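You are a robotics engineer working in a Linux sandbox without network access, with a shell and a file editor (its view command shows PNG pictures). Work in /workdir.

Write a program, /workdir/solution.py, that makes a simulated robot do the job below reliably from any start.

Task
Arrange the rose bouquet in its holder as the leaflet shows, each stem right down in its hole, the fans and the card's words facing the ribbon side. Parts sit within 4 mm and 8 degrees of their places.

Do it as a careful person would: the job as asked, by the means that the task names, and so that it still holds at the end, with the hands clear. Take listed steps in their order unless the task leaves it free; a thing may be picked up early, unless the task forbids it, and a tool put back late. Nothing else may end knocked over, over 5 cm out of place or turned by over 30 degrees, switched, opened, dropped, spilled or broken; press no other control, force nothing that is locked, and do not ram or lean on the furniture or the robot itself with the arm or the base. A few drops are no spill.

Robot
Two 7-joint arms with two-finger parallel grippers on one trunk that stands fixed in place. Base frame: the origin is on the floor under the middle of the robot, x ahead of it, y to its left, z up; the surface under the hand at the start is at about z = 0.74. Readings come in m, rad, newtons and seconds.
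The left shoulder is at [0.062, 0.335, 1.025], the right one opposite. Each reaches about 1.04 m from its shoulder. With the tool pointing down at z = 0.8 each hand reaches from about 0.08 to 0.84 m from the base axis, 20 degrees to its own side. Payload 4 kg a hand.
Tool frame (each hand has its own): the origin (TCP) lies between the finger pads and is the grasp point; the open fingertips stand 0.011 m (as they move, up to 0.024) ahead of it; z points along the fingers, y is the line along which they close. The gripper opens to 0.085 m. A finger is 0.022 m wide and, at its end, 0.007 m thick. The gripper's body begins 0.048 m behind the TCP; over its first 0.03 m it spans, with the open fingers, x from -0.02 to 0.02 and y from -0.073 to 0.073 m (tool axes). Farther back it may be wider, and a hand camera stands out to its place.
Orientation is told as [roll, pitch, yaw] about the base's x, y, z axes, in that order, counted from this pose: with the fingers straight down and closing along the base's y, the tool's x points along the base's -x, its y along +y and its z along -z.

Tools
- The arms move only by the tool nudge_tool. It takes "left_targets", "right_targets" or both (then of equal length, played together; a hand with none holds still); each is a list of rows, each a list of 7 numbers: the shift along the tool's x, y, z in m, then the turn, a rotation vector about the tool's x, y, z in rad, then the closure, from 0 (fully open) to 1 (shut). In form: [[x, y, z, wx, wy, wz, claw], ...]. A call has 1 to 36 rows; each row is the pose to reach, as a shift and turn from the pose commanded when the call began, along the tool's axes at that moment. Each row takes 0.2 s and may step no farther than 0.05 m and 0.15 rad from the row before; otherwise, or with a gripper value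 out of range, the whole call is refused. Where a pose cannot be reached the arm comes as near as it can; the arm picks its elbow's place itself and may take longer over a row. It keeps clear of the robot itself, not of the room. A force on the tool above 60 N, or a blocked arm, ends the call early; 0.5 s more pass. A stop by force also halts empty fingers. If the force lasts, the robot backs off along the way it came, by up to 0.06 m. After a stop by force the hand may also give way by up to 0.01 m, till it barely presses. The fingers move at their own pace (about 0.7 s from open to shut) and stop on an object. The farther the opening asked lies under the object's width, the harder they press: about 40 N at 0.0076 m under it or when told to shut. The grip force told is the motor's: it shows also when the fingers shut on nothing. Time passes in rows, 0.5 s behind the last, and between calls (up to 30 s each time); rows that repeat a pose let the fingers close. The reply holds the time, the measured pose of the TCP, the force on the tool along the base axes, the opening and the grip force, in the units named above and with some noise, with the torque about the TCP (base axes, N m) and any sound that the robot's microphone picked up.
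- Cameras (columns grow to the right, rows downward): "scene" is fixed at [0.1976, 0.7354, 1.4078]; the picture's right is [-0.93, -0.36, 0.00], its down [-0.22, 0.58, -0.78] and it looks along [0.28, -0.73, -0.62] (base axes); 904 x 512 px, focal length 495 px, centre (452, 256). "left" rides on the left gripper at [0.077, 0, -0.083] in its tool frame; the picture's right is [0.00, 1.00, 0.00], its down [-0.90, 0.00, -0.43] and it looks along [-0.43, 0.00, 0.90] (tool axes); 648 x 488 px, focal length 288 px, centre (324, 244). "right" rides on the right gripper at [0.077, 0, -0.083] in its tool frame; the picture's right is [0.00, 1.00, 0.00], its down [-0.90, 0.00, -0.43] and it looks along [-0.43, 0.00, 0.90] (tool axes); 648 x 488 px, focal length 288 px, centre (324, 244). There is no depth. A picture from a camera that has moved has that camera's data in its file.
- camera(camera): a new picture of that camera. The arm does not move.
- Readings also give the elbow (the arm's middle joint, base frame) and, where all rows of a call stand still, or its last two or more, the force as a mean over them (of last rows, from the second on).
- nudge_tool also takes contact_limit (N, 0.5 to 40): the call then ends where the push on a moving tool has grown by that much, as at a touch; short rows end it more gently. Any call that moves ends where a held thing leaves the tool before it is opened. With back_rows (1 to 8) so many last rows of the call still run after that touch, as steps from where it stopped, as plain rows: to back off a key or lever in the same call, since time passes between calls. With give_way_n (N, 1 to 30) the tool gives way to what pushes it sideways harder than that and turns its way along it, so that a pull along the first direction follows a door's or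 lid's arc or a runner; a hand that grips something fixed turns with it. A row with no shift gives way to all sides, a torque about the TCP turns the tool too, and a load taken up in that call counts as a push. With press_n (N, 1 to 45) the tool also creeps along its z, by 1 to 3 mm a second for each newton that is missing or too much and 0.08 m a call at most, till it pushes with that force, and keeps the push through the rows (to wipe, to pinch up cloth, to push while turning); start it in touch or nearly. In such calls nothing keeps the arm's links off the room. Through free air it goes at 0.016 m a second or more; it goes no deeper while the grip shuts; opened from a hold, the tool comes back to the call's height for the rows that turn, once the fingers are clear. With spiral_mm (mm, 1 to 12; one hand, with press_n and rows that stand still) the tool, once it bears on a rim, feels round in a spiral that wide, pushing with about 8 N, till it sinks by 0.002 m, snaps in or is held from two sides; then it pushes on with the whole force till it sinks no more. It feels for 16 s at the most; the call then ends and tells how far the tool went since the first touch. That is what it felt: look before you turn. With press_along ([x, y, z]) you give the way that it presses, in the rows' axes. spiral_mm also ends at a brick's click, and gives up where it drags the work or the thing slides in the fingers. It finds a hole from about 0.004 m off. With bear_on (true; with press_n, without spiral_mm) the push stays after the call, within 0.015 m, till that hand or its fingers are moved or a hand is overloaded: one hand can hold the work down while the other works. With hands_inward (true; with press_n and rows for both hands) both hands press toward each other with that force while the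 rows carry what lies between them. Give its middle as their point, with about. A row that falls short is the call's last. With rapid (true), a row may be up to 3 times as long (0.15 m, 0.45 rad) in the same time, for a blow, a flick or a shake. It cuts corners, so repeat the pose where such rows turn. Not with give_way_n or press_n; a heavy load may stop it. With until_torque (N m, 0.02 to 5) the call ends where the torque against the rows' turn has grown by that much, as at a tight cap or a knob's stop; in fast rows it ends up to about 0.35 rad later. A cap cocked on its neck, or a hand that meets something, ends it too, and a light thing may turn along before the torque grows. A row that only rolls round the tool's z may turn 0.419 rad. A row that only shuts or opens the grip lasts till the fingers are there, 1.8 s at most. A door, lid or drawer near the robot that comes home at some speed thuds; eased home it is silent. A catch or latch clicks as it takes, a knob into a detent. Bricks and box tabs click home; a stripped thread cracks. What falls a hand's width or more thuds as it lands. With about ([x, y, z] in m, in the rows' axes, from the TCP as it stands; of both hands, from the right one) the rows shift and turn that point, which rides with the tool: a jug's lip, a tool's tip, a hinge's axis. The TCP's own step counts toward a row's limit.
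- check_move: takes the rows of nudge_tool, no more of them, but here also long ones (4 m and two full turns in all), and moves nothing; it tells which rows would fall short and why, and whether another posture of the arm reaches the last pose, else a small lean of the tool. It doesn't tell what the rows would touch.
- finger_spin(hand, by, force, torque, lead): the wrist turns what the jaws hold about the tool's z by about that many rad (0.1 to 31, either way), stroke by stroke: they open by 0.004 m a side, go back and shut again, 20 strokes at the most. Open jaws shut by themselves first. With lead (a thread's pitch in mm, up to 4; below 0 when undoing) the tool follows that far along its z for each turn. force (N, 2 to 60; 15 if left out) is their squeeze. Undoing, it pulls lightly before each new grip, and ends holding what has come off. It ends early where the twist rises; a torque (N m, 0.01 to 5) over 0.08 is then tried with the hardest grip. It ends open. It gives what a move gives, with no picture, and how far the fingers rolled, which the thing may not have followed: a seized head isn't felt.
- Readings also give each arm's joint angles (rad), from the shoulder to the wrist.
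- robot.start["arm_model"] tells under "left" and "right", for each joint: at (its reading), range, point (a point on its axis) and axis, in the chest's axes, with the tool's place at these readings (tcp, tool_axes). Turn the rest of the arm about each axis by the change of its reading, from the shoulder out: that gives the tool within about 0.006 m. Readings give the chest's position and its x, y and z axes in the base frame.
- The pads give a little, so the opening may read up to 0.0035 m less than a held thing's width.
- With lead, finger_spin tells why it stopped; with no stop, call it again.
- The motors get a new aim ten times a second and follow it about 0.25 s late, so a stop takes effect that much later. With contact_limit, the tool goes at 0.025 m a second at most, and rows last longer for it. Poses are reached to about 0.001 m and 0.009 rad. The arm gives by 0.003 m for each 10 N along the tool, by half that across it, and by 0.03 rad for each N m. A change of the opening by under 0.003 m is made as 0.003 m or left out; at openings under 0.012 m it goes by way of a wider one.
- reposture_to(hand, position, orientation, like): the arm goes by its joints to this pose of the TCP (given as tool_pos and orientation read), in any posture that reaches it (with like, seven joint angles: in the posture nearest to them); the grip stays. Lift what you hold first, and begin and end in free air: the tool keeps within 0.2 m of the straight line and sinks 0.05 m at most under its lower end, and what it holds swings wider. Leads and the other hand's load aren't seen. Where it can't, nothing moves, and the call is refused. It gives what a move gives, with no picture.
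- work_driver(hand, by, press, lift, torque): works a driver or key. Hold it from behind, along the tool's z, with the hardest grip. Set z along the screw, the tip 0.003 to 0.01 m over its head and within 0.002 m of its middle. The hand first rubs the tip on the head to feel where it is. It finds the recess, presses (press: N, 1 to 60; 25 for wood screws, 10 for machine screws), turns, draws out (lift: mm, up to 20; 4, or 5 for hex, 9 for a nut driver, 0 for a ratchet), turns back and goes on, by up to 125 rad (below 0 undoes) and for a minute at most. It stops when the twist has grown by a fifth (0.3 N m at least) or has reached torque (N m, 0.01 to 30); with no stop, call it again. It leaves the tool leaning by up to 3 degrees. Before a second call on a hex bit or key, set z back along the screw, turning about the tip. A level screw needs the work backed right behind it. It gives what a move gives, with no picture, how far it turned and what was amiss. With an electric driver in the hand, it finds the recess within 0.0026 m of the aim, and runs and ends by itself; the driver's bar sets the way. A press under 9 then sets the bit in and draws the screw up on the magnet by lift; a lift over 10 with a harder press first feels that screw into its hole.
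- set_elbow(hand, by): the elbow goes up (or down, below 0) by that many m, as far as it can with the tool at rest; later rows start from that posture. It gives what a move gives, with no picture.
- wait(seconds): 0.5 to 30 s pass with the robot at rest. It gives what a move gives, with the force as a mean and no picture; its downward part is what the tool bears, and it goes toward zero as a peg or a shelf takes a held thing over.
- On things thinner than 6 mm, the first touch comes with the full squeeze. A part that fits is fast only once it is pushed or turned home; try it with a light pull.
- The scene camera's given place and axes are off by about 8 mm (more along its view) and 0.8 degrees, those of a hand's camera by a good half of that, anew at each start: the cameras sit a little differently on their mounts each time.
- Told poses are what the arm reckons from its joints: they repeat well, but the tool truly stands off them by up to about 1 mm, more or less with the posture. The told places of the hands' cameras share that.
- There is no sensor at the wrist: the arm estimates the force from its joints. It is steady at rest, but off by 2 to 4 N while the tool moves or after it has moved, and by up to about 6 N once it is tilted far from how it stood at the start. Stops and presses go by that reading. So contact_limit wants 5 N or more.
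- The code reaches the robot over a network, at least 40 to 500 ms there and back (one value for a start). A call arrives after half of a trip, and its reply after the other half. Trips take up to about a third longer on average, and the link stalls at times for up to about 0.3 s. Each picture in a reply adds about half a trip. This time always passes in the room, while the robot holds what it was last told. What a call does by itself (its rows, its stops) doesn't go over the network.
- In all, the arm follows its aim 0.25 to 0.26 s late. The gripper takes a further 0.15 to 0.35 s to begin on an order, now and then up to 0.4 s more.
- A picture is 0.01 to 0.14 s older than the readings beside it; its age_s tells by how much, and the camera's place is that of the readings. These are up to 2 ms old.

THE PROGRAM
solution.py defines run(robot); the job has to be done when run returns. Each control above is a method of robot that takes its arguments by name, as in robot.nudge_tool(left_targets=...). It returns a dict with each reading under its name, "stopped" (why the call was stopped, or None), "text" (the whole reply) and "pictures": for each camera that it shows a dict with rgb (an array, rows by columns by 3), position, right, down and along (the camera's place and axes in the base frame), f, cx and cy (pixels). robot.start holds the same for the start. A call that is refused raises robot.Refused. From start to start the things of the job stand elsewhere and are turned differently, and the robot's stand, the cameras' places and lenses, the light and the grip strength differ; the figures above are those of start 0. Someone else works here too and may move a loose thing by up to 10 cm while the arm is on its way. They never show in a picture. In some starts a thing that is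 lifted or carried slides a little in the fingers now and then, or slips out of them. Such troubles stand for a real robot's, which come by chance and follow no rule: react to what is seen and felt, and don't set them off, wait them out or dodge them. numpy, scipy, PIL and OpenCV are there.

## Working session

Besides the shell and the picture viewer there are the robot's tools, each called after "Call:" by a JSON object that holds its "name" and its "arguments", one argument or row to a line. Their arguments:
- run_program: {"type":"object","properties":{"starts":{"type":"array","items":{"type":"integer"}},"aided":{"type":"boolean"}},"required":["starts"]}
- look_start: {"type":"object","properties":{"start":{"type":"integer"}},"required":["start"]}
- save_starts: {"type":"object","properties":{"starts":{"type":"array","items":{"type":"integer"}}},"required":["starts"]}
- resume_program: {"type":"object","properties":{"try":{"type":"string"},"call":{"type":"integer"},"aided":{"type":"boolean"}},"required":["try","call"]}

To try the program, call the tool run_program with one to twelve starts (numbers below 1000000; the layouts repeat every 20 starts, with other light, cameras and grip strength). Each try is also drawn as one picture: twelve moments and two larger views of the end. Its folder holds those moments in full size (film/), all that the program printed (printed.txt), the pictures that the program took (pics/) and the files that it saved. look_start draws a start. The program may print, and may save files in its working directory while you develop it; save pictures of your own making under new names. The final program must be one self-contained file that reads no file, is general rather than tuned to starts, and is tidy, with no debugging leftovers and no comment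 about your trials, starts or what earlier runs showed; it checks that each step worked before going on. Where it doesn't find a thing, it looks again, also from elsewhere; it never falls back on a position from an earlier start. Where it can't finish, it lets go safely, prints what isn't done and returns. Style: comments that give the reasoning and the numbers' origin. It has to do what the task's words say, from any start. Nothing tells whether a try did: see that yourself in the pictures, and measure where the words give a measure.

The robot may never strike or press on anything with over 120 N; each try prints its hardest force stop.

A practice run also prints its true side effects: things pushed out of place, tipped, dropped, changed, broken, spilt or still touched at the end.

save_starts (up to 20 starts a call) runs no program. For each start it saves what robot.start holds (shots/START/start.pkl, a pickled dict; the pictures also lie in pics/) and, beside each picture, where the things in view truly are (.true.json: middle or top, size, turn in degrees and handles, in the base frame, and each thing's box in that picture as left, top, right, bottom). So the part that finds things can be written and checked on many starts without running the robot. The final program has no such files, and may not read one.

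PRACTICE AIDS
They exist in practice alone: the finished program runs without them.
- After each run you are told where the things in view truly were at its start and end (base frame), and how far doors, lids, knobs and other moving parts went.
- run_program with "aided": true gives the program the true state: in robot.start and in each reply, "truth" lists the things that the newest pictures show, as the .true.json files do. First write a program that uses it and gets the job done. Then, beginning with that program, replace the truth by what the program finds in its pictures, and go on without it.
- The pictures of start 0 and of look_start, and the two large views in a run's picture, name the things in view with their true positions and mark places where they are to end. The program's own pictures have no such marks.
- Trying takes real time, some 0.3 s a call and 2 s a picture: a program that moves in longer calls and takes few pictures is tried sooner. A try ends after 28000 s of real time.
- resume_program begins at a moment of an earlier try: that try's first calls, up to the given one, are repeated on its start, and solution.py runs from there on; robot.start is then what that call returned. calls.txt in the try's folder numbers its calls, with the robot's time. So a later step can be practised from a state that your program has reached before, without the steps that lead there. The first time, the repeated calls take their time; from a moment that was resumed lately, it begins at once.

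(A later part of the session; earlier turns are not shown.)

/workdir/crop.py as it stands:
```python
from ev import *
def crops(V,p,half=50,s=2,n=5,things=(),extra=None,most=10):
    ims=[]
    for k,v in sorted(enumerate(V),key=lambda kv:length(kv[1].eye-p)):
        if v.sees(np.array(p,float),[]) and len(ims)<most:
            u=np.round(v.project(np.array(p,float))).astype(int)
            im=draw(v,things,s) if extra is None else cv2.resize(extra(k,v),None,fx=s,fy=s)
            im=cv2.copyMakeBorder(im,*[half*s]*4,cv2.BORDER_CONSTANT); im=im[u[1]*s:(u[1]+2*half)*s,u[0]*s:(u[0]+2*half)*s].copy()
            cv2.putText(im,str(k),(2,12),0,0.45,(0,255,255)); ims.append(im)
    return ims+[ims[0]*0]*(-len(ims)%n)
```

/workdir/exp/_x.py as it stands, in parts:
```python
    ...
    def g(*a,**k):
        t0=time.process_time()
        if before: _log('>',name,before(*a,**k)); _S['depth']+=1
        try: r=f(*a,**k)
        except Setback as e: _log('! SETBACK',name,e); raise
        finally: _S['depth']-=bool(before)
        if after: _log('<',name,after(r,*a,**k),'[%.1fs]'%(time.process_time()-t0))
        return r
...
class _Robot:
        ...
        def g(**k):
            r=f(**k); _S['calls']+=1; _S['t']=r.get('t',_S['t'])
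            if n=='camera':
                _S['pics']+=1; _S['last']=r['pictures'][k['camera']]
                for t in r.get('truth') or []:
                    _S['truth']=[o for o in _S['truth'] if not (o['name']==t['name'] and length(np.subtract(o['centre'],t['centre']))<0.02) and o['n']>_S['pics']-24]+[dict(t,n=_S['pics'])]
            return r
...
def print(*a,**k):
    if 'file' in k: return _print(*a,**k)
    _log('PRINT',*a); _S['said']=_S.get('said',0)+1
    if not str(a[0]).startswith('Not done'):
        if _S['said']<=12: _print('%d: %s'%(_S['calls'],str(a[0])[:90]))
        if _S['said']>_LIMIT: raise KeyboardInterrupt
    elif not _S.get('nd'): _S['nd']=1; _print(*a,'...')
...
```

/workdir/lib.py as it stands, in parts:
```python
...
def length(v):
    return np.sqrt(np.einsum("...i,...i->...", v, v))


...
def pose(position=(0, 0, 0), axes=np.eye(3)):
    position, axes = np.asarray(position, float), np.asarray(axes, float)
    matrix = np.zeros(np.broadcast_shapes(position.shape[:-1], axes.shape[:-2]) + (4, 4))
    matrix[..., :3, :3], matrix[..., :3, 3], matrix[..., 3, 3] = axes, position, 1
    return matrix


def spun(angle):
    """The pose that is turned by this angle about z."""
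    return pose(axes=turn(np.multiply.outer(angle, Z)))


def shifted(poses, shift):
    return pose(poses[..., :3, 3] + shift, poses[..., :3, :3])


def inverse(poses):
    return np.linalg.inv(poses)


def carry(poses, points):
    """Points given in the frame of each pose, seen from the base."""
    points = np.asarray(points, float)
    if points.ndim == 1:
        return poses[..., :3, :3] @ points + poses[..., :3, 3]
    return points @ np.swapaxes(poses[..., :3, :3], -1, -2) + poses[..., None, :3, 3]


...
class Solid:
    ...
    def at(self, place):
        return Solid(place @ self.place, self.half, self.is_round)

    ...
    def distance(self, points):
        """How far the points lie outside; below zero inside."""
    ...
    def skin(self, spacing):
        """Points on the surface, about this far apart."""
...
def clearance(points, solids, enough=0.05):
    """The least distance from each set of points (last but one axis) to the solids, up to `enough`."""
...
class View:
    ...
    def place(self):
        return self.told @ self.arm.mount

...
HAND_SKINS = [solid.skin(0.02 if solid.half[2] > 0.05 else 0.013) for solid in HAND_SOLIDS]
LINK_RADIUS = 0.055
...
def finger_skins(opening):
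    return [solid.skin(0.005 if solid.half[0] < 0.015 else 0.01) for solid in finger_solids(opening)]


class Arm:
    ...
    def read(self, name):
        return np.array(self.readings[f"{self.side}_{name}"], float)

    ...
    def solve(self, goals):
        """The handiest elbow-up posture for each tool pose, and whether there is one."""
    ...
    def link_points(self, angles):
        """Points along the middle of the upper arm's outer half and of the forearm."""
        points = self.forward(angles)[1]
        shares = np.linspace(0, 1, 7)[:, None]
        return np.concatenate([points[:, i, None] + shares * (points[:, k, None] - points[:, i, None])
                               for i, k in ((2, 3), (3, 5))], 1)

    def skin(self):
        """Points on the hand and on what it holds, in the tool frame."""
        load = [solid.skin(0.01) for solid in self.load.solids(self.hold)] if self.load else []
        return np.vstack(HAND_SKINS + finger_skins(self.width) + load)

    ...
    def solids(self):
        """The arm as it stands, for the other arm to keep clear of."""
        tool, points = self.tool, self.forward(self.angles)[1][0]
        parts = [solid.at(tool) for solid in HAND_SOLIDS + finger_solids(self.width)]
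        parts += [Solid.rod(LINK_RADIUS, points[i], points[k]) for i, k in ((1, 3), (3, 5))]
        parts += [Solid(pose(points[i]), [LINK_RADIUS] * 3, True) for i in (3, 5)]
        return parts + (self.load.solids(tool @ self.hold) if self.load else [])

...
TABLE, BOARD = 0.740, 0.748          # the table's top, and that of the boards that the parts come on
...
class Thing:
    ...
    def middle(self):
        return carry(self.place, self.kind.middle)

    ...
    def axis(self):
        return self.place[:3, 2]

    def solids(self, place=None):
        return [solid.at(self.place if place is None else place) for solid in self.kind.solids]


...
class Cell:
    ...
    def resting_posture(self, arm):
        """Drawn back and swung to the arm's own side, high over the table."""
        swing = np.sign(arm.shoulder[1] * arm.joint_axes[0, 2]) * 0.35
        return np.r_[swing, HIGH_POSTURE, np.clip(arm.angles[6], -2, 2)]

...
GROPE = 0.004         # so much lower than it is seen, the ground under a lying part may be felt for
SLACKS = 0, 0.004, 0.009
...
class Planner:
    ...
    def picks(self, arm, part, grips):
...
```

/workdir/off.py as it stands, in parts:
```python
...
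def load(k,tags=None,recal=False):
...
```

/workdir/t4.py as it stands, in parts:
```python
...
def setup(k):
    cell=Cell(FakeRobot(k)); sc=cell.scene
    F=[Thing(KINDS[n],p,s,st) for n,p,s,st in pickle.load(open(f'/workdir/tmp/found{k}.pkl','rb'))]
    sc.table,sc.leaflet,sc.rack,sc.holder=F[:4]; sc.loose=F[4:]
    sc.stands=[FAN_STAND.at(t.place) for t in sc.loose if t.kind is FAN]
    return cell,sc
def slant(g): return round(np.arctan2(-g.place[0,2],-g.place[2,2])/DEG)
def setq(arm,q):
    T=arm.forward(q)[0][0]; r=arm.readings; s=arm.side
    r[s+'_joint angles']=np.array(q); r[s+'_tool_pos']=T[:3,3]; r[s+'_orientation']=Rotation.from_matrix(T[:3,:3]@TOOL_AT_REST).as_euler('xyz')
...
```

```bash
cd /workdir && cat > tmp/d1.py <<'EOF'
import sys; sys.path.insert(0,'/workdir')
from t4 import *
for k,i in ((19,14),(22,11)):
    cell,sc=setup(k); pl=Planner(cell)
    part=sc.loose[i]; print(k,part.kind.name,part.middle.round(3),part.place[:3,3].round(3),part.axis.round(2))
    print(' in rack',carry(inverse(sc.rack.place),part.middle).round(3),carry(inverse(sc.rack.place),part.place[:3,3]).round(3),'in holder',carry(inverse(sc.holder.place),part.middle).round(3),carry(inverse(sc.holder.place),part.place[:3,3]).round(3))
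    for o in sc.loose:
        if o is not part and length(o.middle-part.middle)<0.16: print('   ',sc.loose.index(o),o.kind.name,o.standing,carry(inverse(sc.rack.place),o.middle).round(3),carry(inverse(sc.rack.place),o.place[:3,3]).round(3))
    for a in (cell.left,cell.right): setq(a,cell.resting_posture(a))
    for sl in SLACKS:
        pl.slack=sl; print(sl,len(pl.picks(cell.right,part,part.kind.grips)))
    keep=sc.loose; sc.loose=[part]; pl.slack=0
    v=pl.picks(cell.right,part,part.kind.grips); print('alone',[(slant(g),g.width,round(x.cost,1)) for g,x in v.items()])
EOF
python3 tmp/d1.py; cat vw.py | head -30; python3 vw.py 19@0.442,-0.268,0.766 22@0.398,-0.175,0.762
```

```text
19 white rose [ 0.442 -0.268  0.766] [ 0.429 -0.361  0.766] [ 0.14  0.99 -0.  ]
 in rack [-0.083 -0.001  0.026] [-0.095 -0.094  0.026] in holder [ 0.276 -0.142  0.026] [ 0.366 -0.169  0.026]
    6 red rose True [-0.034 -0.079  0.102] [-0.039 -0.078  0.008]
    7 red rose True [ 0.042 -0.003  0.102] [ 0.039 -0.     0.008]
    9 pink rose True [-0.111 -0.001  0.102] [-0.116  0.     0.008]
    10 white rose True [-0.034  0.002  0.102] [-0.039  0.     0.008]
    11 white rose False [-0.005  0.114  0.027] [-0.098  0.125  0.019]
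0 0
0.004 0
0.009 0
alone []
22 white rose [ 0.398 -0.175  0.762] [ 0.462 -0.242  0.748] [-0.69  0.71  0.15]
 in rack [-0.067  0.156  0.022] [-0.003  0.089  0.008] in holder [-0.104  0.119  0.022] [-0.192  0.091  0.008]
    12 red rose False [0.071 0.167 0.018] [-0.023  0.167  0.01 ]
    14 pink rose False [-0.147  0.148  0.021] [-0.142  0.055  0.033]
0 0
0.004 0
0.009 0
alone []
from crop import *
ims=[]
for a in sys.argv[1:]:
    n,p=a.split('@'); p=np.array(eval(p))
    V,T=data(n); sc=Scene(); sc.find_furniture(V); sc.take_stock(sc.survey(V),[])
    print(n,[(t['name'][:3],t['centre'],t['tilt']) for t in T if length(np.subtract(t['centre'],p))<0.07],[(desc(t),t.place[:3,3].round(3)) for t in sc.loose if length(t.middle-p)<0.07])
    ims+=crops(V,p,45,2,7,things=[t for t in sc.loose if t.kind not in STRIPS],most=7)
show(ims,7)
19 [('sho', [0.411, -0.269, 0.802], 2), ('sho', [0.436, -0.312, 0.768], 89), ('sho', [0.489, -0.267, 0.802], 3)] [('white @[ 0.442 -0.268  0.766] t90 s0.91', array([ 0.429, -0.361,  0.766]))]
22 [('sho', [0.425, -0.206, 0.756], 84)] [('white @[ 0.398 -0.175  0.762] t81 s0.78', array([ 0.462, -0.242,  0.748]))]
```

View /workdir/tmp/a.png

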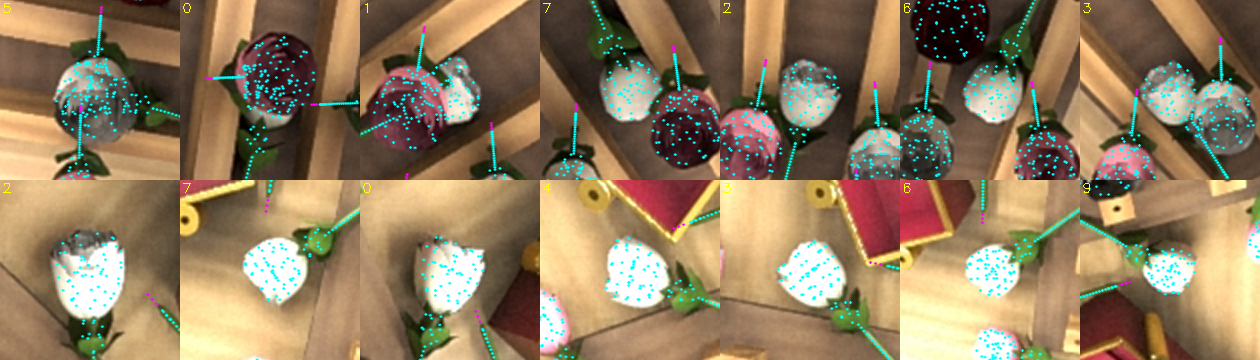

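```bash
cd /workdir && cat > tmp/d1.py <<'EOF'
import sys; sys.path.insert(0,'/workdir')
from t4 import *
for k,i in ((19,14),(22,11)):
    cell,sc=setup(k); pl=Planner(cell)
    part=sc.loose[i]; sc.loose=[part]
    for a in (cell.left,cell.right): setq(a,cell.resting_posture(a))
    named=[(t.kind.name+str(n),s if s.skin(1)[:,2].max()>BOARD+0.001 else s.at(pose(-GROPE*Z))) for t in (sc.table,sc.rack,sc.holder,sc.leaflet) for n,s in enumerate(t.solids())]
    out=[]
    for g in part.kind.grips:
        T=part.place@spun(np.array(part.kind.turns))@g.place
        for t in T[T[:,2,2]<-0.15]:
            best=(1,)
            for j,sk in enumerate(finger_skins(g.opening)+HAND_SKINS):
                for nm,s in named:
                    d=min(s.distance(carry(shifted(t,-sh*0.06*t[:3,2]),sk)).min() for sh in (0,0.4,1))-(0.004 if j>5 else 0)
                    best=min(best,(d,j,nm))
            out.append((best,slant(g),g.width,round(g.place[2,3],3),t))
    out.sort(key=lambda o:-o[0][0])
    for o in out[:10]: print(k,round(o[0][0]*1e3,1),o[0][1:],o[1:4],o[4][:3,2].round(2),cell.right.solve(o[4][None])[1],o[4][:3,0].round(1))
EOF
python3 tmp/d1.py
```

```text
19 -0.6 (3, 'rack0') (-77, 0.0047, np.float64(0.027)) [-0.46 -0.16 -0.87] [ True] [-0.  -1.   0.2]
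19 -0.6 (0, 'rack0') (77, 0.0047, np.float64(0.027)) [-0.46 -0.16 -0.87] [ True] [ 0.   1.  -0.2]
19 -1.0 (3, 'rack0') (-90, 0.0047, np.float64(0.03)) [-0.44  0.06 -0.9 ] [ True] [-0.1 -1.   0. ]
19 -1.0 (0, 'rack0') (90, 0.0047, np.float64(0.03)) [-0.44  0.06 -0.9 ] [ True] [ 0.1  1.  -0. ]
19 -1.3 (3, 'rack0') (-120, 0.0047, np.float64(0.01)) [-0.5   0.57 -0.65] [ True] [-0.4 -0.8 -0.4]
19 -1.3 (0, 'rack0') (120, 0.0047, np.float64(0.01)) [-0.5   0.57 -0.65] [ True] [0.4 0.8 0.4]
19 -2.6 (3, 'rack0') (-77, 0.0047, np.float64(0.027)) [-0.22 -0.2  -0.96] [ True] [-0.1 -1.   0.2]
19 -2.6 (0, 'rack0') (77, 0.0047, np.float64(0.027)) [-0.22 -0.2  -0.96] [ True] [ 0.1  1.  -0.2]
19 -2.8 (3, 'rack0') (-90, 0.0047, np.float64(0.03)) [-0.44  0.06 -0.9 ] [ True] [-0.1 -1.   0. ]
19 -2.8 (0, 'rack0') (90, 0.0047, np.float64(0.03)) [-0.44  0.06 -0.9 ] [ True] [ 0.1  1.  -0. ]
22 5.6 (3, 'table0') (-75, 0.041, np.float64(0.098)) [ 0.4   0.21 -0.89] [False] [ 0.6 -0.8  0.1]
22 5.6 (0, 'table0') (75, 0.041, np.float64(0.098)) [ 0.4   0.21 -0.89] [False] [-0.6  0.8 -0.1]
22 4.2 (5, 'holder8') (60, 0.041, np.float64(0.103)) [ 0.54 -0.01 -0.84] [False] [-0.5  0.8 -0.3]
22 4.2 (2, 'holder8') (-60, 0.041, np.float64(0.103)) [ 0.54 -0.01 -0.84] [False] [ 0.5 -0.8  0.3]
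22 2.9 (5, 'holder8') (50, 0.041, np.float64(0.106)) [ 0.62 -0.15 -0.77] [False] [-0.4  0.8 -0.5]
22 2.9 (2, 'holder8') (-50, 0.041, np.float64(0.106)) [ 0.62 -0.15 -0.77] [False] [ 0.4 -0.8  0.5]
22 1.9 (5, 'rack0') (-90, 0.041, np.float64(0.094)) [ 0.23  0.4  -0.89] [False] [ 0.7 -0.7 -0.1]
22 1.9 (2, 'rack0') (90, 0.041, np.float64(0.094)) [ 0.23  0.4  -0.89] [False] [-0.7  0.7  0.1]
22 1.1 (3, 'table0') (-75, 0.041, np.float64(0.097)) [ 0.4   0.21 -0.89] [False] [ 0.6 -0.8  0.1]
22 1.1 (0, 'table0') (75, 0.041, np.float64(0.097)) [ 0.4   0.21 -0.89] [False] [-0.6  0.8 -0.1]
```

```bash
cd /workdir && cat >> tmp/d1.py <<'EOF'
a=cell.left
for o in out[:24]:
    t=o[4]; q,ok=a.solve(np.array([t,shifted(t,-0.06*t[:3,2])]))
    q2,ok2=cell.right.solve(np.array([t,shifted(t,-0.06*t[:3,2])]))
    print(round(o[0][0]*1e3,1),o[0][1:],o[1:3],t[:3,2].round(2),ok,q[0].round(2),(clearance(a.link_points(q),sc.solids(),0.1)-LINK_RADIUS).round(3),ok2)
print(a.lowest,a.highest)
EOF
python3 tmp/d1.py | tail -26
```

```text
22 1.1 (0, 'table0') (75, 0.041, np.float64(0.097)) [ 0.4   0.21 -0.89] [False] [-0.6  0.8 -0.1]
5.6 (3, 'table0') (-75, 0.041) [ 0.4   0.21 -0.89] [ True  True] [ 1.35  1.03  0.28  1.21  0.27  0.99 -0.46] [-0.022 -0.01 ] [False False]
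5.6 (0, 'table0') (75, 0.041) [ 0.4   0.21 -0.89] [ True  True] [ 1.19  1.03 -0.05  1.2   0.59  1.06  2.49] [-0.021 -0.009] [False False]
4.2 (5, 'holder8') (60, 0.041) [ 0.54 -0.01 -0.84] [ True  True] [ 1.24  0.91 -0.04  1.56  0.95  0.72  2.09] [-0.001 -0.006] [False False]
4.2 (2, 'holder8') (-60, 0.041) [ 0.54 -0.01 -0.84] [ True  True] [ 1.63  0.99  0.65  1.58  0.03  0.5  -0.35] [-0.031 -0.023] [False False]
2.9 (5, 'holder8') (50, 0.041) [ 0.62 -0.15 -0.77] [ True  True] [ 1.28  0.88 -0.    1.75  1.4   0.59  1.61] [-0.01  -0.039] [False False]
2.9 (2, 'holder8') (-50, 0.041) [ 0.62 -0.15 -0.77] [ True  True] [ 1.7   0.99  0.68  1.77  0.33  0.19 -0.69] [-0.057 -0.052] [False False]
1.9 (5, 'rack0') (-90, 0.041) [ 0.23  0.4  -0.89] [ True  True] [ 1.21  1.23  0.12  0.72  0.26  1.5  -0.38] [-0.055 -0.058] [False False]
1.9 (2, 'rack0') (90, 0.041) [ 0.23  0.4  -0.89] [ True  True] [ 1.16  1.23 -0.04  0.72  0.41  1.52  2.71] [-0.046 -0.052] [False False]
1.1 (3, 'table0') (-75, 0.041) [ 0.4   0.21 -0.89] [ True  True] [ 1.35  1.04  0.28  1.21  0.27  0.98 -0.46] [-0.024 -0.01 ] [False False]
1.1 (0, 'table0') (75, 0.041) [ 0.4   0.21 -0.89] [ True  True] [ 1.19  1.03 -0.05  1.2   0.59  1.06  2.49] [-0.023 -0.01 ] [False False]
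0.9 (5, 'holder8') (40, 0.041) [ 0.67 -0.29 -0.68] [ True  True] [1.3  0.9  0.01 1.92 1.95 0.65 1.05] [-0.025 -0.06 ] [ True  True]
0.9 (2, 'holder8') (-40, 0.041) [ 0.67 -0.29 -0.68] [ True  True] [ 1.3   0.9   0.02  1.92  1.95  0.64 -2.1 ] [-0.026 -0.061] [ True  True]
0.7 (2, 'holder8') (-30, 0.041) [ 0.71 -0.41 -0.57] [ True  True] [ 1.74  1.08  0.64  2.07 -0.47 -0.54  0.01] [-0.083 -0.103] [ True  True]
0.6 (5, 'holder8') (60, 0.041) [ 0.54 -0.01 -0.84] [ True  True] [ 1.23  0.92 -0.04  1.55  0.96  0.71  2.09] [-0.003 -0.005] [False False]
0.6 (2, 'holder8') (-60, 0.041) [ 0.54 -0.01 -0.84] [ True  True] [ 1.63  1.    0.65  1.57  0.02  0.49 -0.34] [-0.03  -0.024] [False False]
0.5 (3, 'table0') (-90, 0.041) [ 0.23  0.4  -0.89] [ True  True] [ 1.21  1.23  0.13  0.73  0.26  1.48 -0.38] [-0.054 -0.058] [False False]
0.5 (0, 'table0') (90, 0.041) [ 0.23  0.4  -0.89] [ True  True] [ 1.16  1.23 -0.04  0.73  0.41  1.5   2.7 ] [-0.045 -0.052] [False False]
0.1 (3, 'table0') (-60, 0.041) [ 0.69  0.11 -0.72] [ True  True] [ 1.47  1.02  0.19  1.46  0.87  0.85 -0.97] [-0.046 -0.072] [False False]
0.1 (0, 'table0') (60, 0.041) [ 0.69  0.11 -0.72] [ True  True] [ 1.35  1.02 -0.02  1.45  1.05  0.96  2.07] [-0.032 -0.067] [False False]
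0.0 (4, 'rack1') (-77, 0.0047) [-0.16 -0.28 -0.95] [ True  True] [ 0.77  1.08 -0.09  1.03 -0.29  0.97  0.09] [0.011 0.015] [ True  True]
0.0 (1, 'rack1') (77, 0.0047) [-0.16 -0.28 -0.95] [False False] [ 0.73  1.09 -0.2   1.02 -0.18  0.96 -3.11] [0.016 0.022] [ True  True]
0.0 (5, 'holder8') (50, 0.041) [ 0.62 -0.15 -0.77] [ True  True] [ 1.27  0.89 -0.    1.75  1.41  0.59  1.61] [-0.008 -0.037] [False False]
0.0 (2, 'holder8') (-50, 0.041) [ 0.62 -0.15 -0.77] [ True  True] [ 1.7   1.    0.68  1.77  0.3   0.18 -0.66] [-0.055 -0.056] [False False]
-0.9 (9, 'table0') (30, 0.041) [ 0.71 -0.41 -0.57] [ True  True] [ 1.21  0.98 -0.1   2.05 -0.84 -0.94 -2.4 ] [-0.029 -0.072] [ True  True]
[-3.0543 -2.1991 -3.0543  0.0349 -3.0543 -2.042  -3.0543] [3.0543 2.1991 3.0543 2.5307 3.0543 2.042  3.0543]
```

```bash
cd /workdir && grep -n "^def \|^class \|    def " src/b_view.py src/e_survey.py && python3 - <<'EOF'
import re
s=open('/workdir/src/e_survey.py').read()
for n in ('by_empty_holes','holes','refit','of','find_upright_strip','words_in_front','verdict','oddness','find_rack','refine'):
    m=re.search(r'    def %s\(.*?(?=\n    def |\n    # ----|\n\n\ndef |\Z)'%n,s,re.S); print(m.group(0))
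EOF
```

```text
src/b_view.py:7:class View:
src/b_view.py:10:    def __init__(self, picture, arm, robot_parts):
src/b_view.py:17:    def place(self):
src/b_view.py:21:    def eye(self):
src/b_view.py:24:    def project(self, points):
src/b_view.py:29:    def shows(self, points):
src/b_view.py:32:    def sees(self, point, solids):
src/b_view.py:35:    def rays(self, pixels):
src/b_view.py:39:    def on_level(self, pixels, height):
src/b_view.py:48:def landmarks(view):
src/b_view.py:73:def calibrate(arm, views):
src/b_view.py:95:    def misses(mount):
src/e_survey.py:12:def ramp(values, zero, one):
src/e_survey.py:16:def tints(view):
src/e_survey.py:23:def balance(arm, views):
src/e_survey.py:35:def cover(view, solids, margin):
src/e_survey.py:46:def colour_evidence(view):
src/e_survey.py:75:def change_evidence(views):
src/e_survey.py:83:class Survey:
src/e_survey.py:86:    def __init__(self, views, maps=None, firm=()):
src/e_survey.py:93:    def of(self, thing, solids):
src/e_survey.py:98:    def draft(self):
src/e_survey.py:102:    def confine(self, table):
src/e_survey.py:111:    def explain(self, solids, colours, margin=2, hides_wood=False):
src/e_survey.py:121:    def explain_leaflet(self, leaflet):
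src/e_survey.py:125:    def sample(self, colour, blur, points):
src/e_survey.py:139:    def votes(self, mark, blur, places):
src/e_survey.py:147:    def rate(self, marks, blur, places):
src/e_survey.py:152:    def agreement(self, marks, place):
src/e_survey.py:158:    def verdict(self, kind, marks, place):
src/e_survey.py:166:    def refine(self, kind, place, shift, twist, marks=None, about=None):
src/e_survey.py:185:    def best_of(self, fits, marks=None):
src/e_survey.py:192:    def peaks(self, colour, heights, blur, apart, count):
src/e_survey.py:204:    def find_level(self, kind, spots, yaws, blur, tries=4):
src/e_survey.py:217:    def stood(self, thing, holes):
src/e_survey.py:225:    def oddness(self, kind, places, heads):
src/e_survey.py:233:    def pointing(self, thing, marks, heads, known=()):
src/e_survey.py:247:    def slide(self, thing):
src/e_survey.py:253:    def refit(self, thing, heads=()):
src/e_survey.py:265:    def find_table(self):
src/e_survey.py:269:    def find_leaflet(self):
src/e_survey.py:273:    def find_rack(self):
src/e_survey.py:278:    def by_empty_holes(self, rack):
src/e_survey.py:286:    def find_holder(self):
src/e_survey.py:291:    def find_card(self, holes):
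src/e_survey.py:300:    def find_fan(self):
src/e_survey.py:306:    def find_fallen(self, kind):
src/e_survey.py:318:    def find_heads(self, kind, count, holes):
src/e_survey.py:334:    def find_stems(self, heads, middles):
src/e_survey.py:336:        def guess(head):
src/e_survey.py:342:    def find_sprig(self, holes, heads):
src/e_survey.py:351:    def find_upright_strip(self, kind, holes):
src/e_survey.py:368:    def find_toppled_strip(self, kind):
src/e_survey.py:396:    def words_in_front(self, card):
src/e_survey.py:407:    def find_held(self, kind, hold, grip):
src/e_survey.py:427:    def holes(self):
src/e_survey.py:458:def held_strip_pitch(view, hold):
src/e_survey.py:480:def find_held_strip(view, kind, hold):
src/e_survey.py:486:    def misses(moves):
src/e_survey.py:498:def meeting_point(eyes, rays):
src/e_survey.py:504:def dark_dots(view, largest=15):
    def by_empty_holes(self, rack):
        """The rack's pose, shifted so that its holes meet the dark dots on the level of its rails."""
        spots = np.vstack([view.on_level(dark_dots(view), BOARD + RACK_DEPTH) for view in self.views])
        offsets = ((carry(inverse(rack), spots)[:, None] - RACK_HOLES) * [1, 1, 0]).reshape(-1, 3)
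        offsets = offsets[(np.abs(offsets) < [0.006, 0.02, 1]).all(1)]
        alike = max(length(offsets[:, None] - offsets) < 0.002, key=sum, default=[])
        return rack @ pose(offsets[alike].mean(0)) if sum(alike) >= 3 else rack

    def holes(self):
        """The places of the dark dots on green that three or more pictures agree on."""
        rays = []
        for view, maps in zip(self.views, self.maps):
            dots = dark_dots(view)
            round_about = cv2.blur(maps["green"], (13, 13))[dots[:, 1].astype(int), dots[:, 0].astype(int)]
            rays.append(view.rays(dots[round_about > 200]))
        eyes, guesses = np.array([view.eye for view in self.views]), [np.zeros((0, 3))]
        for i, k in itertools.combinations(range(len(eyes)), 2):
            a, b = np.repeat(rays[i], len(rays[k]), 0), np.tile(rays[k], (len(rays[i]), 1))
            normal = np.cross(a, b)
            reach = (np.cross(eyes[k] - eyes[i], b) * normal).sum(1) / np.maximum(length(normal), 0.01) ** 2
            points = eyes[i] + a * reach[:, None]
            meet = (np.abs(unit(normal) @ (eyes[k] - eyes[i])) < 0.002) & (length(normal) > 0.2)
            guesses.append(points[meet & (points[:, 2] > TABLE) & (points[:, 2] < 0.9)])
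        guesses, found = np.vstack(guesses), []
        while len(guesses):
            misses = [np.c_[length(np.cross((guesses - eye)[:, None], ways)), np.ones(len(guesses))]
                      for eye, ways in zip(eyes, rays)]
            support = np.maximum(1 - (np.array([miss.min(1) for miss in misses]) / 0.0025) ** 2, 0)
            best = np.argmax(support.sum(0))
            if support[:, best].sum() < 2.3:
                break
            seen = [(n, np.argmin(misses[n][best])) for n in np.flatnonzero(support[:, best])]
            found.append(meeting_point([eyes[n] for n, _ in seen], [rays[n][m] for n, m in seen]))
            for n, m in seen:
                rays[n] = np.delete(rays[n], m, 0)
            guesses = guesses[support.sum(0) >= 2.3]
        return np.reshape(found, (-1, 3))
    def refit(self, thing, heads=()):
        """A part that is known roughly, fitted anew."""
        kind = thing.kind
        if thing.standing:
            return self.stood(replace(thing, place=pose(thing.place[:3, 3], frame(Z, thing.place[:3, 0]))), thing.place[None, :3, 3])
        fit = self.refine(kind, thing.place, 0.003, 0.04)
        if kind in ROSES:
            return self.pointing(fit, kind.marks[1:3], heads, [thing.place])[0]
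        return self.best_of([fit, self.refine(kind, self.slide(fit), 0.002, 0.02)]) if kind is EUCALYPTUS else fit

    def of(self, thing, solids):
        """The part of the survey that has a free sight of the thing past these solids."""
        chosen = [n for n, view in enumerate(self.views) if view.sees(thing.middle, solids)]
        return Survey([self.views[n] for n in chosen], [self.maps[n] for n in chosen], self.firm)

    def find_upright_strip(self, kind, holes):
        """A strip by the row of holes in its top."""
        own, best, found = np.array(STRIP_HOLES[kind]), 1.5, None
        for (a, b), (first, second) in itertools.product(itertools.combinations(holes, 2), itertools.combinations(own, 2)):
            if abs(second - first - length(b - a)) < 0.002:
                gaps = length((a + np.outer(own - first, unit(b - a)))[:, None] - holes)
                met = gaps.min(1) < 0.004
                along, middle = np.polyfit(own[met], holes[gaps.argmin(1)[met]], 1)
                place = pose(middle, frame(Z - along * along[2], along))
                # A part of a longer row has holes where this strip would have none.
                on_it = (np.abs(carry(inverse(place), holes)) < [0.115, 0.005, 0.005]).all(1).sum()
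                score = self.agreement(kind.marks, place)
                merit = 2 * met.sum() - on_it + 6 * (score - 0.8)
                if merit > best and middle[2] - kind.size > TABLE - 0.005:
                    best, found = merit, Thing(kind, place, score)
        return found

    def words_in_front(self, card):
        """Above zero if the card's words are on the side that this pose takes for its front, below
        zero if they are on the other. They vary the brightness by a tenth and more; its back is blank."""
        points, vote = carry(card, lattice(np.linspace(-0.018, 0.018, 24), 0, np.linspace(0.129, 0.151, 14))), 0
        for view in self.views:
            facing = unit(points.mean(0) - view.eye) @ card[:3, 1]
            if abs(facing) > 0.25 and view.sees(points.mean(0), []):
                grey = cv2.remap(view.rgb[..., 1], view.project(points[None].astype(np.float32)), None, cv2.INTER_LINEAR)
                vote += facing * np.clip(grey.std() / (grey.mean() + 1) - 0.05, -0.04, 0.04)
        return vote

    def verdict(self, kind, marks, place):
        """The score of a thing. That of a part on a stem is told by its top, for which the stem can vouch
        if the top is half hidden."""
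        if not kind.bare:
            return self.agreement(marks, place)
        top = self.agreement(marks[:1], place)
        return max(top, min(2 * top, self.agreement(marks[:2], place)))

    def oddness(self, kind, places, heads):
        """What speaks against each pose of a flower, in votes: a stem that runs through a firm thing or
        through one of these heads, and less, one whose lower half rests on nothing."""
        stems = carry(places, np.outer(np.linspace(0, kind.size - 0.035, 9), Z))
        through = sum(length(stems - head).min(1) < 0.014 for head in heads)
        return (10 * ramp(clearance(stems, self.firm, 0), -0.004, -0.010) + 5 * through
                + len(self.views) / 12 * ramp(clearance(stems[:, :6], self.firm, 0.03), 0.012, 0.028))

    def find_rack(self):
        spots = lattice(np.arange(0.3, 0.7, 0.009), np.arange(-0.52, -0.05, 0.02), TABLE)
        rack = self.find_level(RACK, spots, np.arange(-24, 25, 4) * DEG, 3)
        return replace(rack, place=self.by_empty_holes(rack.place))

    def refine(self, kind, place, shift, twist, marks=None, about=None):
        """Climbs from a pose to the best one near by. `shift` and `twist` are the first steps along
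        and about the base's axes; a zero keeps that freedom fixed."""
        marks, about = marks or kind.marks, kind.middle if about is None else about
        spread = np.diag(np.r_[np.ones(3) * shift, np.ones(3) * twist])
        ground = [solid for solid in self.firm if kind.bare and solid.distance(carry(place, kind.middle)) < 0.04]
        for blur in [2.5] * 4 + [1] * 7:
            steps = self.random.normal(size=(100, 6)) @ spread
            steps[0] = 0
            pivot = carry(place, about)
            places = pose(pivot + steps[:, :3], turn(steps[:, 3:])) @ shifted(place, -pivot)
            sunk = -clearance(carry(places, marks[0].points[::2]), ground, 0)
            best = steps[np.argsort(self.rate(marks, blur, places) - 300 * sunk)[-12:]]
            step = best.mean(0)
            place = pose(pivot + step[:3], turn(step[3:])) @ shifted(place, -pivot)
            sizes, ways = np.linalg.eigh(0.35 * spread.T @ spread + 0.65 * best.T @ best / len(best))
            spread = (ways * np.sqrt(np.maximum(sizes, 0))).T
        return Thing(kind, place, self.verdict(kind, marks, place))
```

```bash
cd /workdir && sed -n 217,224p src/e_survey.py && sed -n 291,317p src/e_survey.py && sed -n 407,426p src/e_survey.py && python3 - <<'EOF'
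import glob,json
n=0
for f in sorted(glob.glob('/workdir/shots/*/pics/*.true.json'))+sorted(glob.glob('/workdir/shots/*/*.true.json')):
    d=json.load(open(f)); d=d if isinstance(d,list) else d.get('things',d)
    for t in d:
        if isinstance(t,dict) and 'fan' in t.get('name',''): print(f[-32:],{k:v for k,v in t.items() if k not in('box',)}); n+=1
    if n>14: break
EOF
```

```text
    def stood(self, thing, holes):
        """The thing fitted anew with its tip in the hole under it, or None if it can't be standing in one."""
        gaps = length((holes + thing.kind.middle - thing.middle) * [1, 1, thing.kind in ROSES])
        if gaps.min() > 0.022:
            return None
        place = pose(holes[np.argmin(gaps)], frame(Z, thing.place[:3, 0]))
        return replace(self.refine(thing.kind, place, 0, [0.03, 0.03, 0.05], about=0 * Z), standing=True)

    def find_card(self, holes):
        """The card, standing in one of these holes. It may lean by the play in its hole."""
        leans = [0 * Z] + [0.045 * heading(azimuth) for azimuth in np.arange(6) * np.pi / 3]
        axes = (turn(leans)[:, None] @ turn(np.outer(np.arange(-180, 0, 10) * DEG, Z))).reshape(-1, 3, 3)
        places = pose(holes[:, None], axes)
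        ratings = np.array([self.rate(CARD.marks, 2, row) for row in places])
        return self.best_of([replace(self.refine(CARD, places[n, np.argmax(ratings[n])], 0, [0.02, 0.02, 0.08], about=0 * Z), standing=True)
                             for n in np.argsort(ratings.max(1))[-4:]])

    def find_fan(self):
        """A fan that stands. Both its sides look alike; the one toward the robot is taken as its front."""
        spots = self.peaks("crimson", BOARD + 0.16, 3, 0.009, 300)
        found = self.find_level(FAN, spots - 0.16 * Z, np.arange(-180, 0, 10) * DEG, 2.5, 16)
        return found and replace(self.refine(FAN, found.place, [0.002, 0.002, 0], 0.03), standing=True)

    def find_fallen(self, kind):
        """The card or a fan, lying on the table or across other things: its sheet is as level as its stick allows."""
        spots = self.peaks(kind.marks[0].colour, np.arange(0.743, 0.86, 0.009), 3, 0.015, 14)
        axes = np.array([frame(way, np.cross(Z, way)) for way in sphere(700) if abs(way[2]) < 0.8])
        coarse, fits = [replace(mark, points=mark.points[::2]) for mark in kind.marks], []
        for spot in spots:
            places = pose(spot - axes @ kind.middle, axes)
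            ratings = self.rate(coarse, 3, places) - 20 * (places[:, 2, 3] < TABLE - 0.012)
            fits.append(self.refine(kind, places[np.argmax(ratings)], 0.008, 0.08))
        found = self.best_of(fits)
        return found and self.refine(kind, self.refine(kind, found.place, 0.004, 0.06).place, 0.001, 0.02)

    def find_held(self, kind, hold, grip):
        """The pose of a held part from its bare stem, in maps of change. It can only have pivoted in the grip."""
        seen = min(kind.bare - 0.006, 0.08)
        marks = [Mark("change", 1, sleeve(0, 0.005, seen, 6)), Mark("change", -0.6, sleeve(0.006, 0.002, seen - 0.005, 6)),
                 Mark("change", 0.2, sleeve(0, 0.001, 0.006, 1)), Mark("change", -0.2, sleeve(0, -0.006, -0.001, 1))]
        pivot = (grip.place[2, 3] + grip.place[2, 2] * 0.01) * Z
        twists = turn(lattice(np.arange(-12, 13, 1.5), np.arange(-45, 46, 1.5), 0) * DEG)
        places = pose(carry(hold, pivot), twists) @ shifted(hold, -carry(hold, pivot))
        best = places[np.argmax(self.rate(marks[:2], 2, places))]
        slides = best @ pose(np.outer(np.arange(-0.02, 0.02, 0.002), Z))
        best = slides[np.argmax(self.rate(marks, 1, slides))]
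        for shift, twist in ((0.0015, 0.03), (0.0005, 0.01)):
            best = self.refine(kind, best, shift, twist, marks, seen / 2 * Z).place
        # Every picture must show the stem end at the same point.
        before, beyond = (self.sample("change", 0.7, carry(best[None], sleeve(0, *span, 1))).mean((1, 2)) > 0
                          for span in ((0.003, 0.009), (-0.009, -0.003)))
        # The stem tells nothing of the turn about itself; the pads set that.
        place = pose(best[:3, 3], frame(best[:3, 2], hold[:3, 0]))
        return Thing(kind, place, self.agreement(marks[:1], place) * (before.sum() >= len(self.views) - 1 and not beyond.any()))
```

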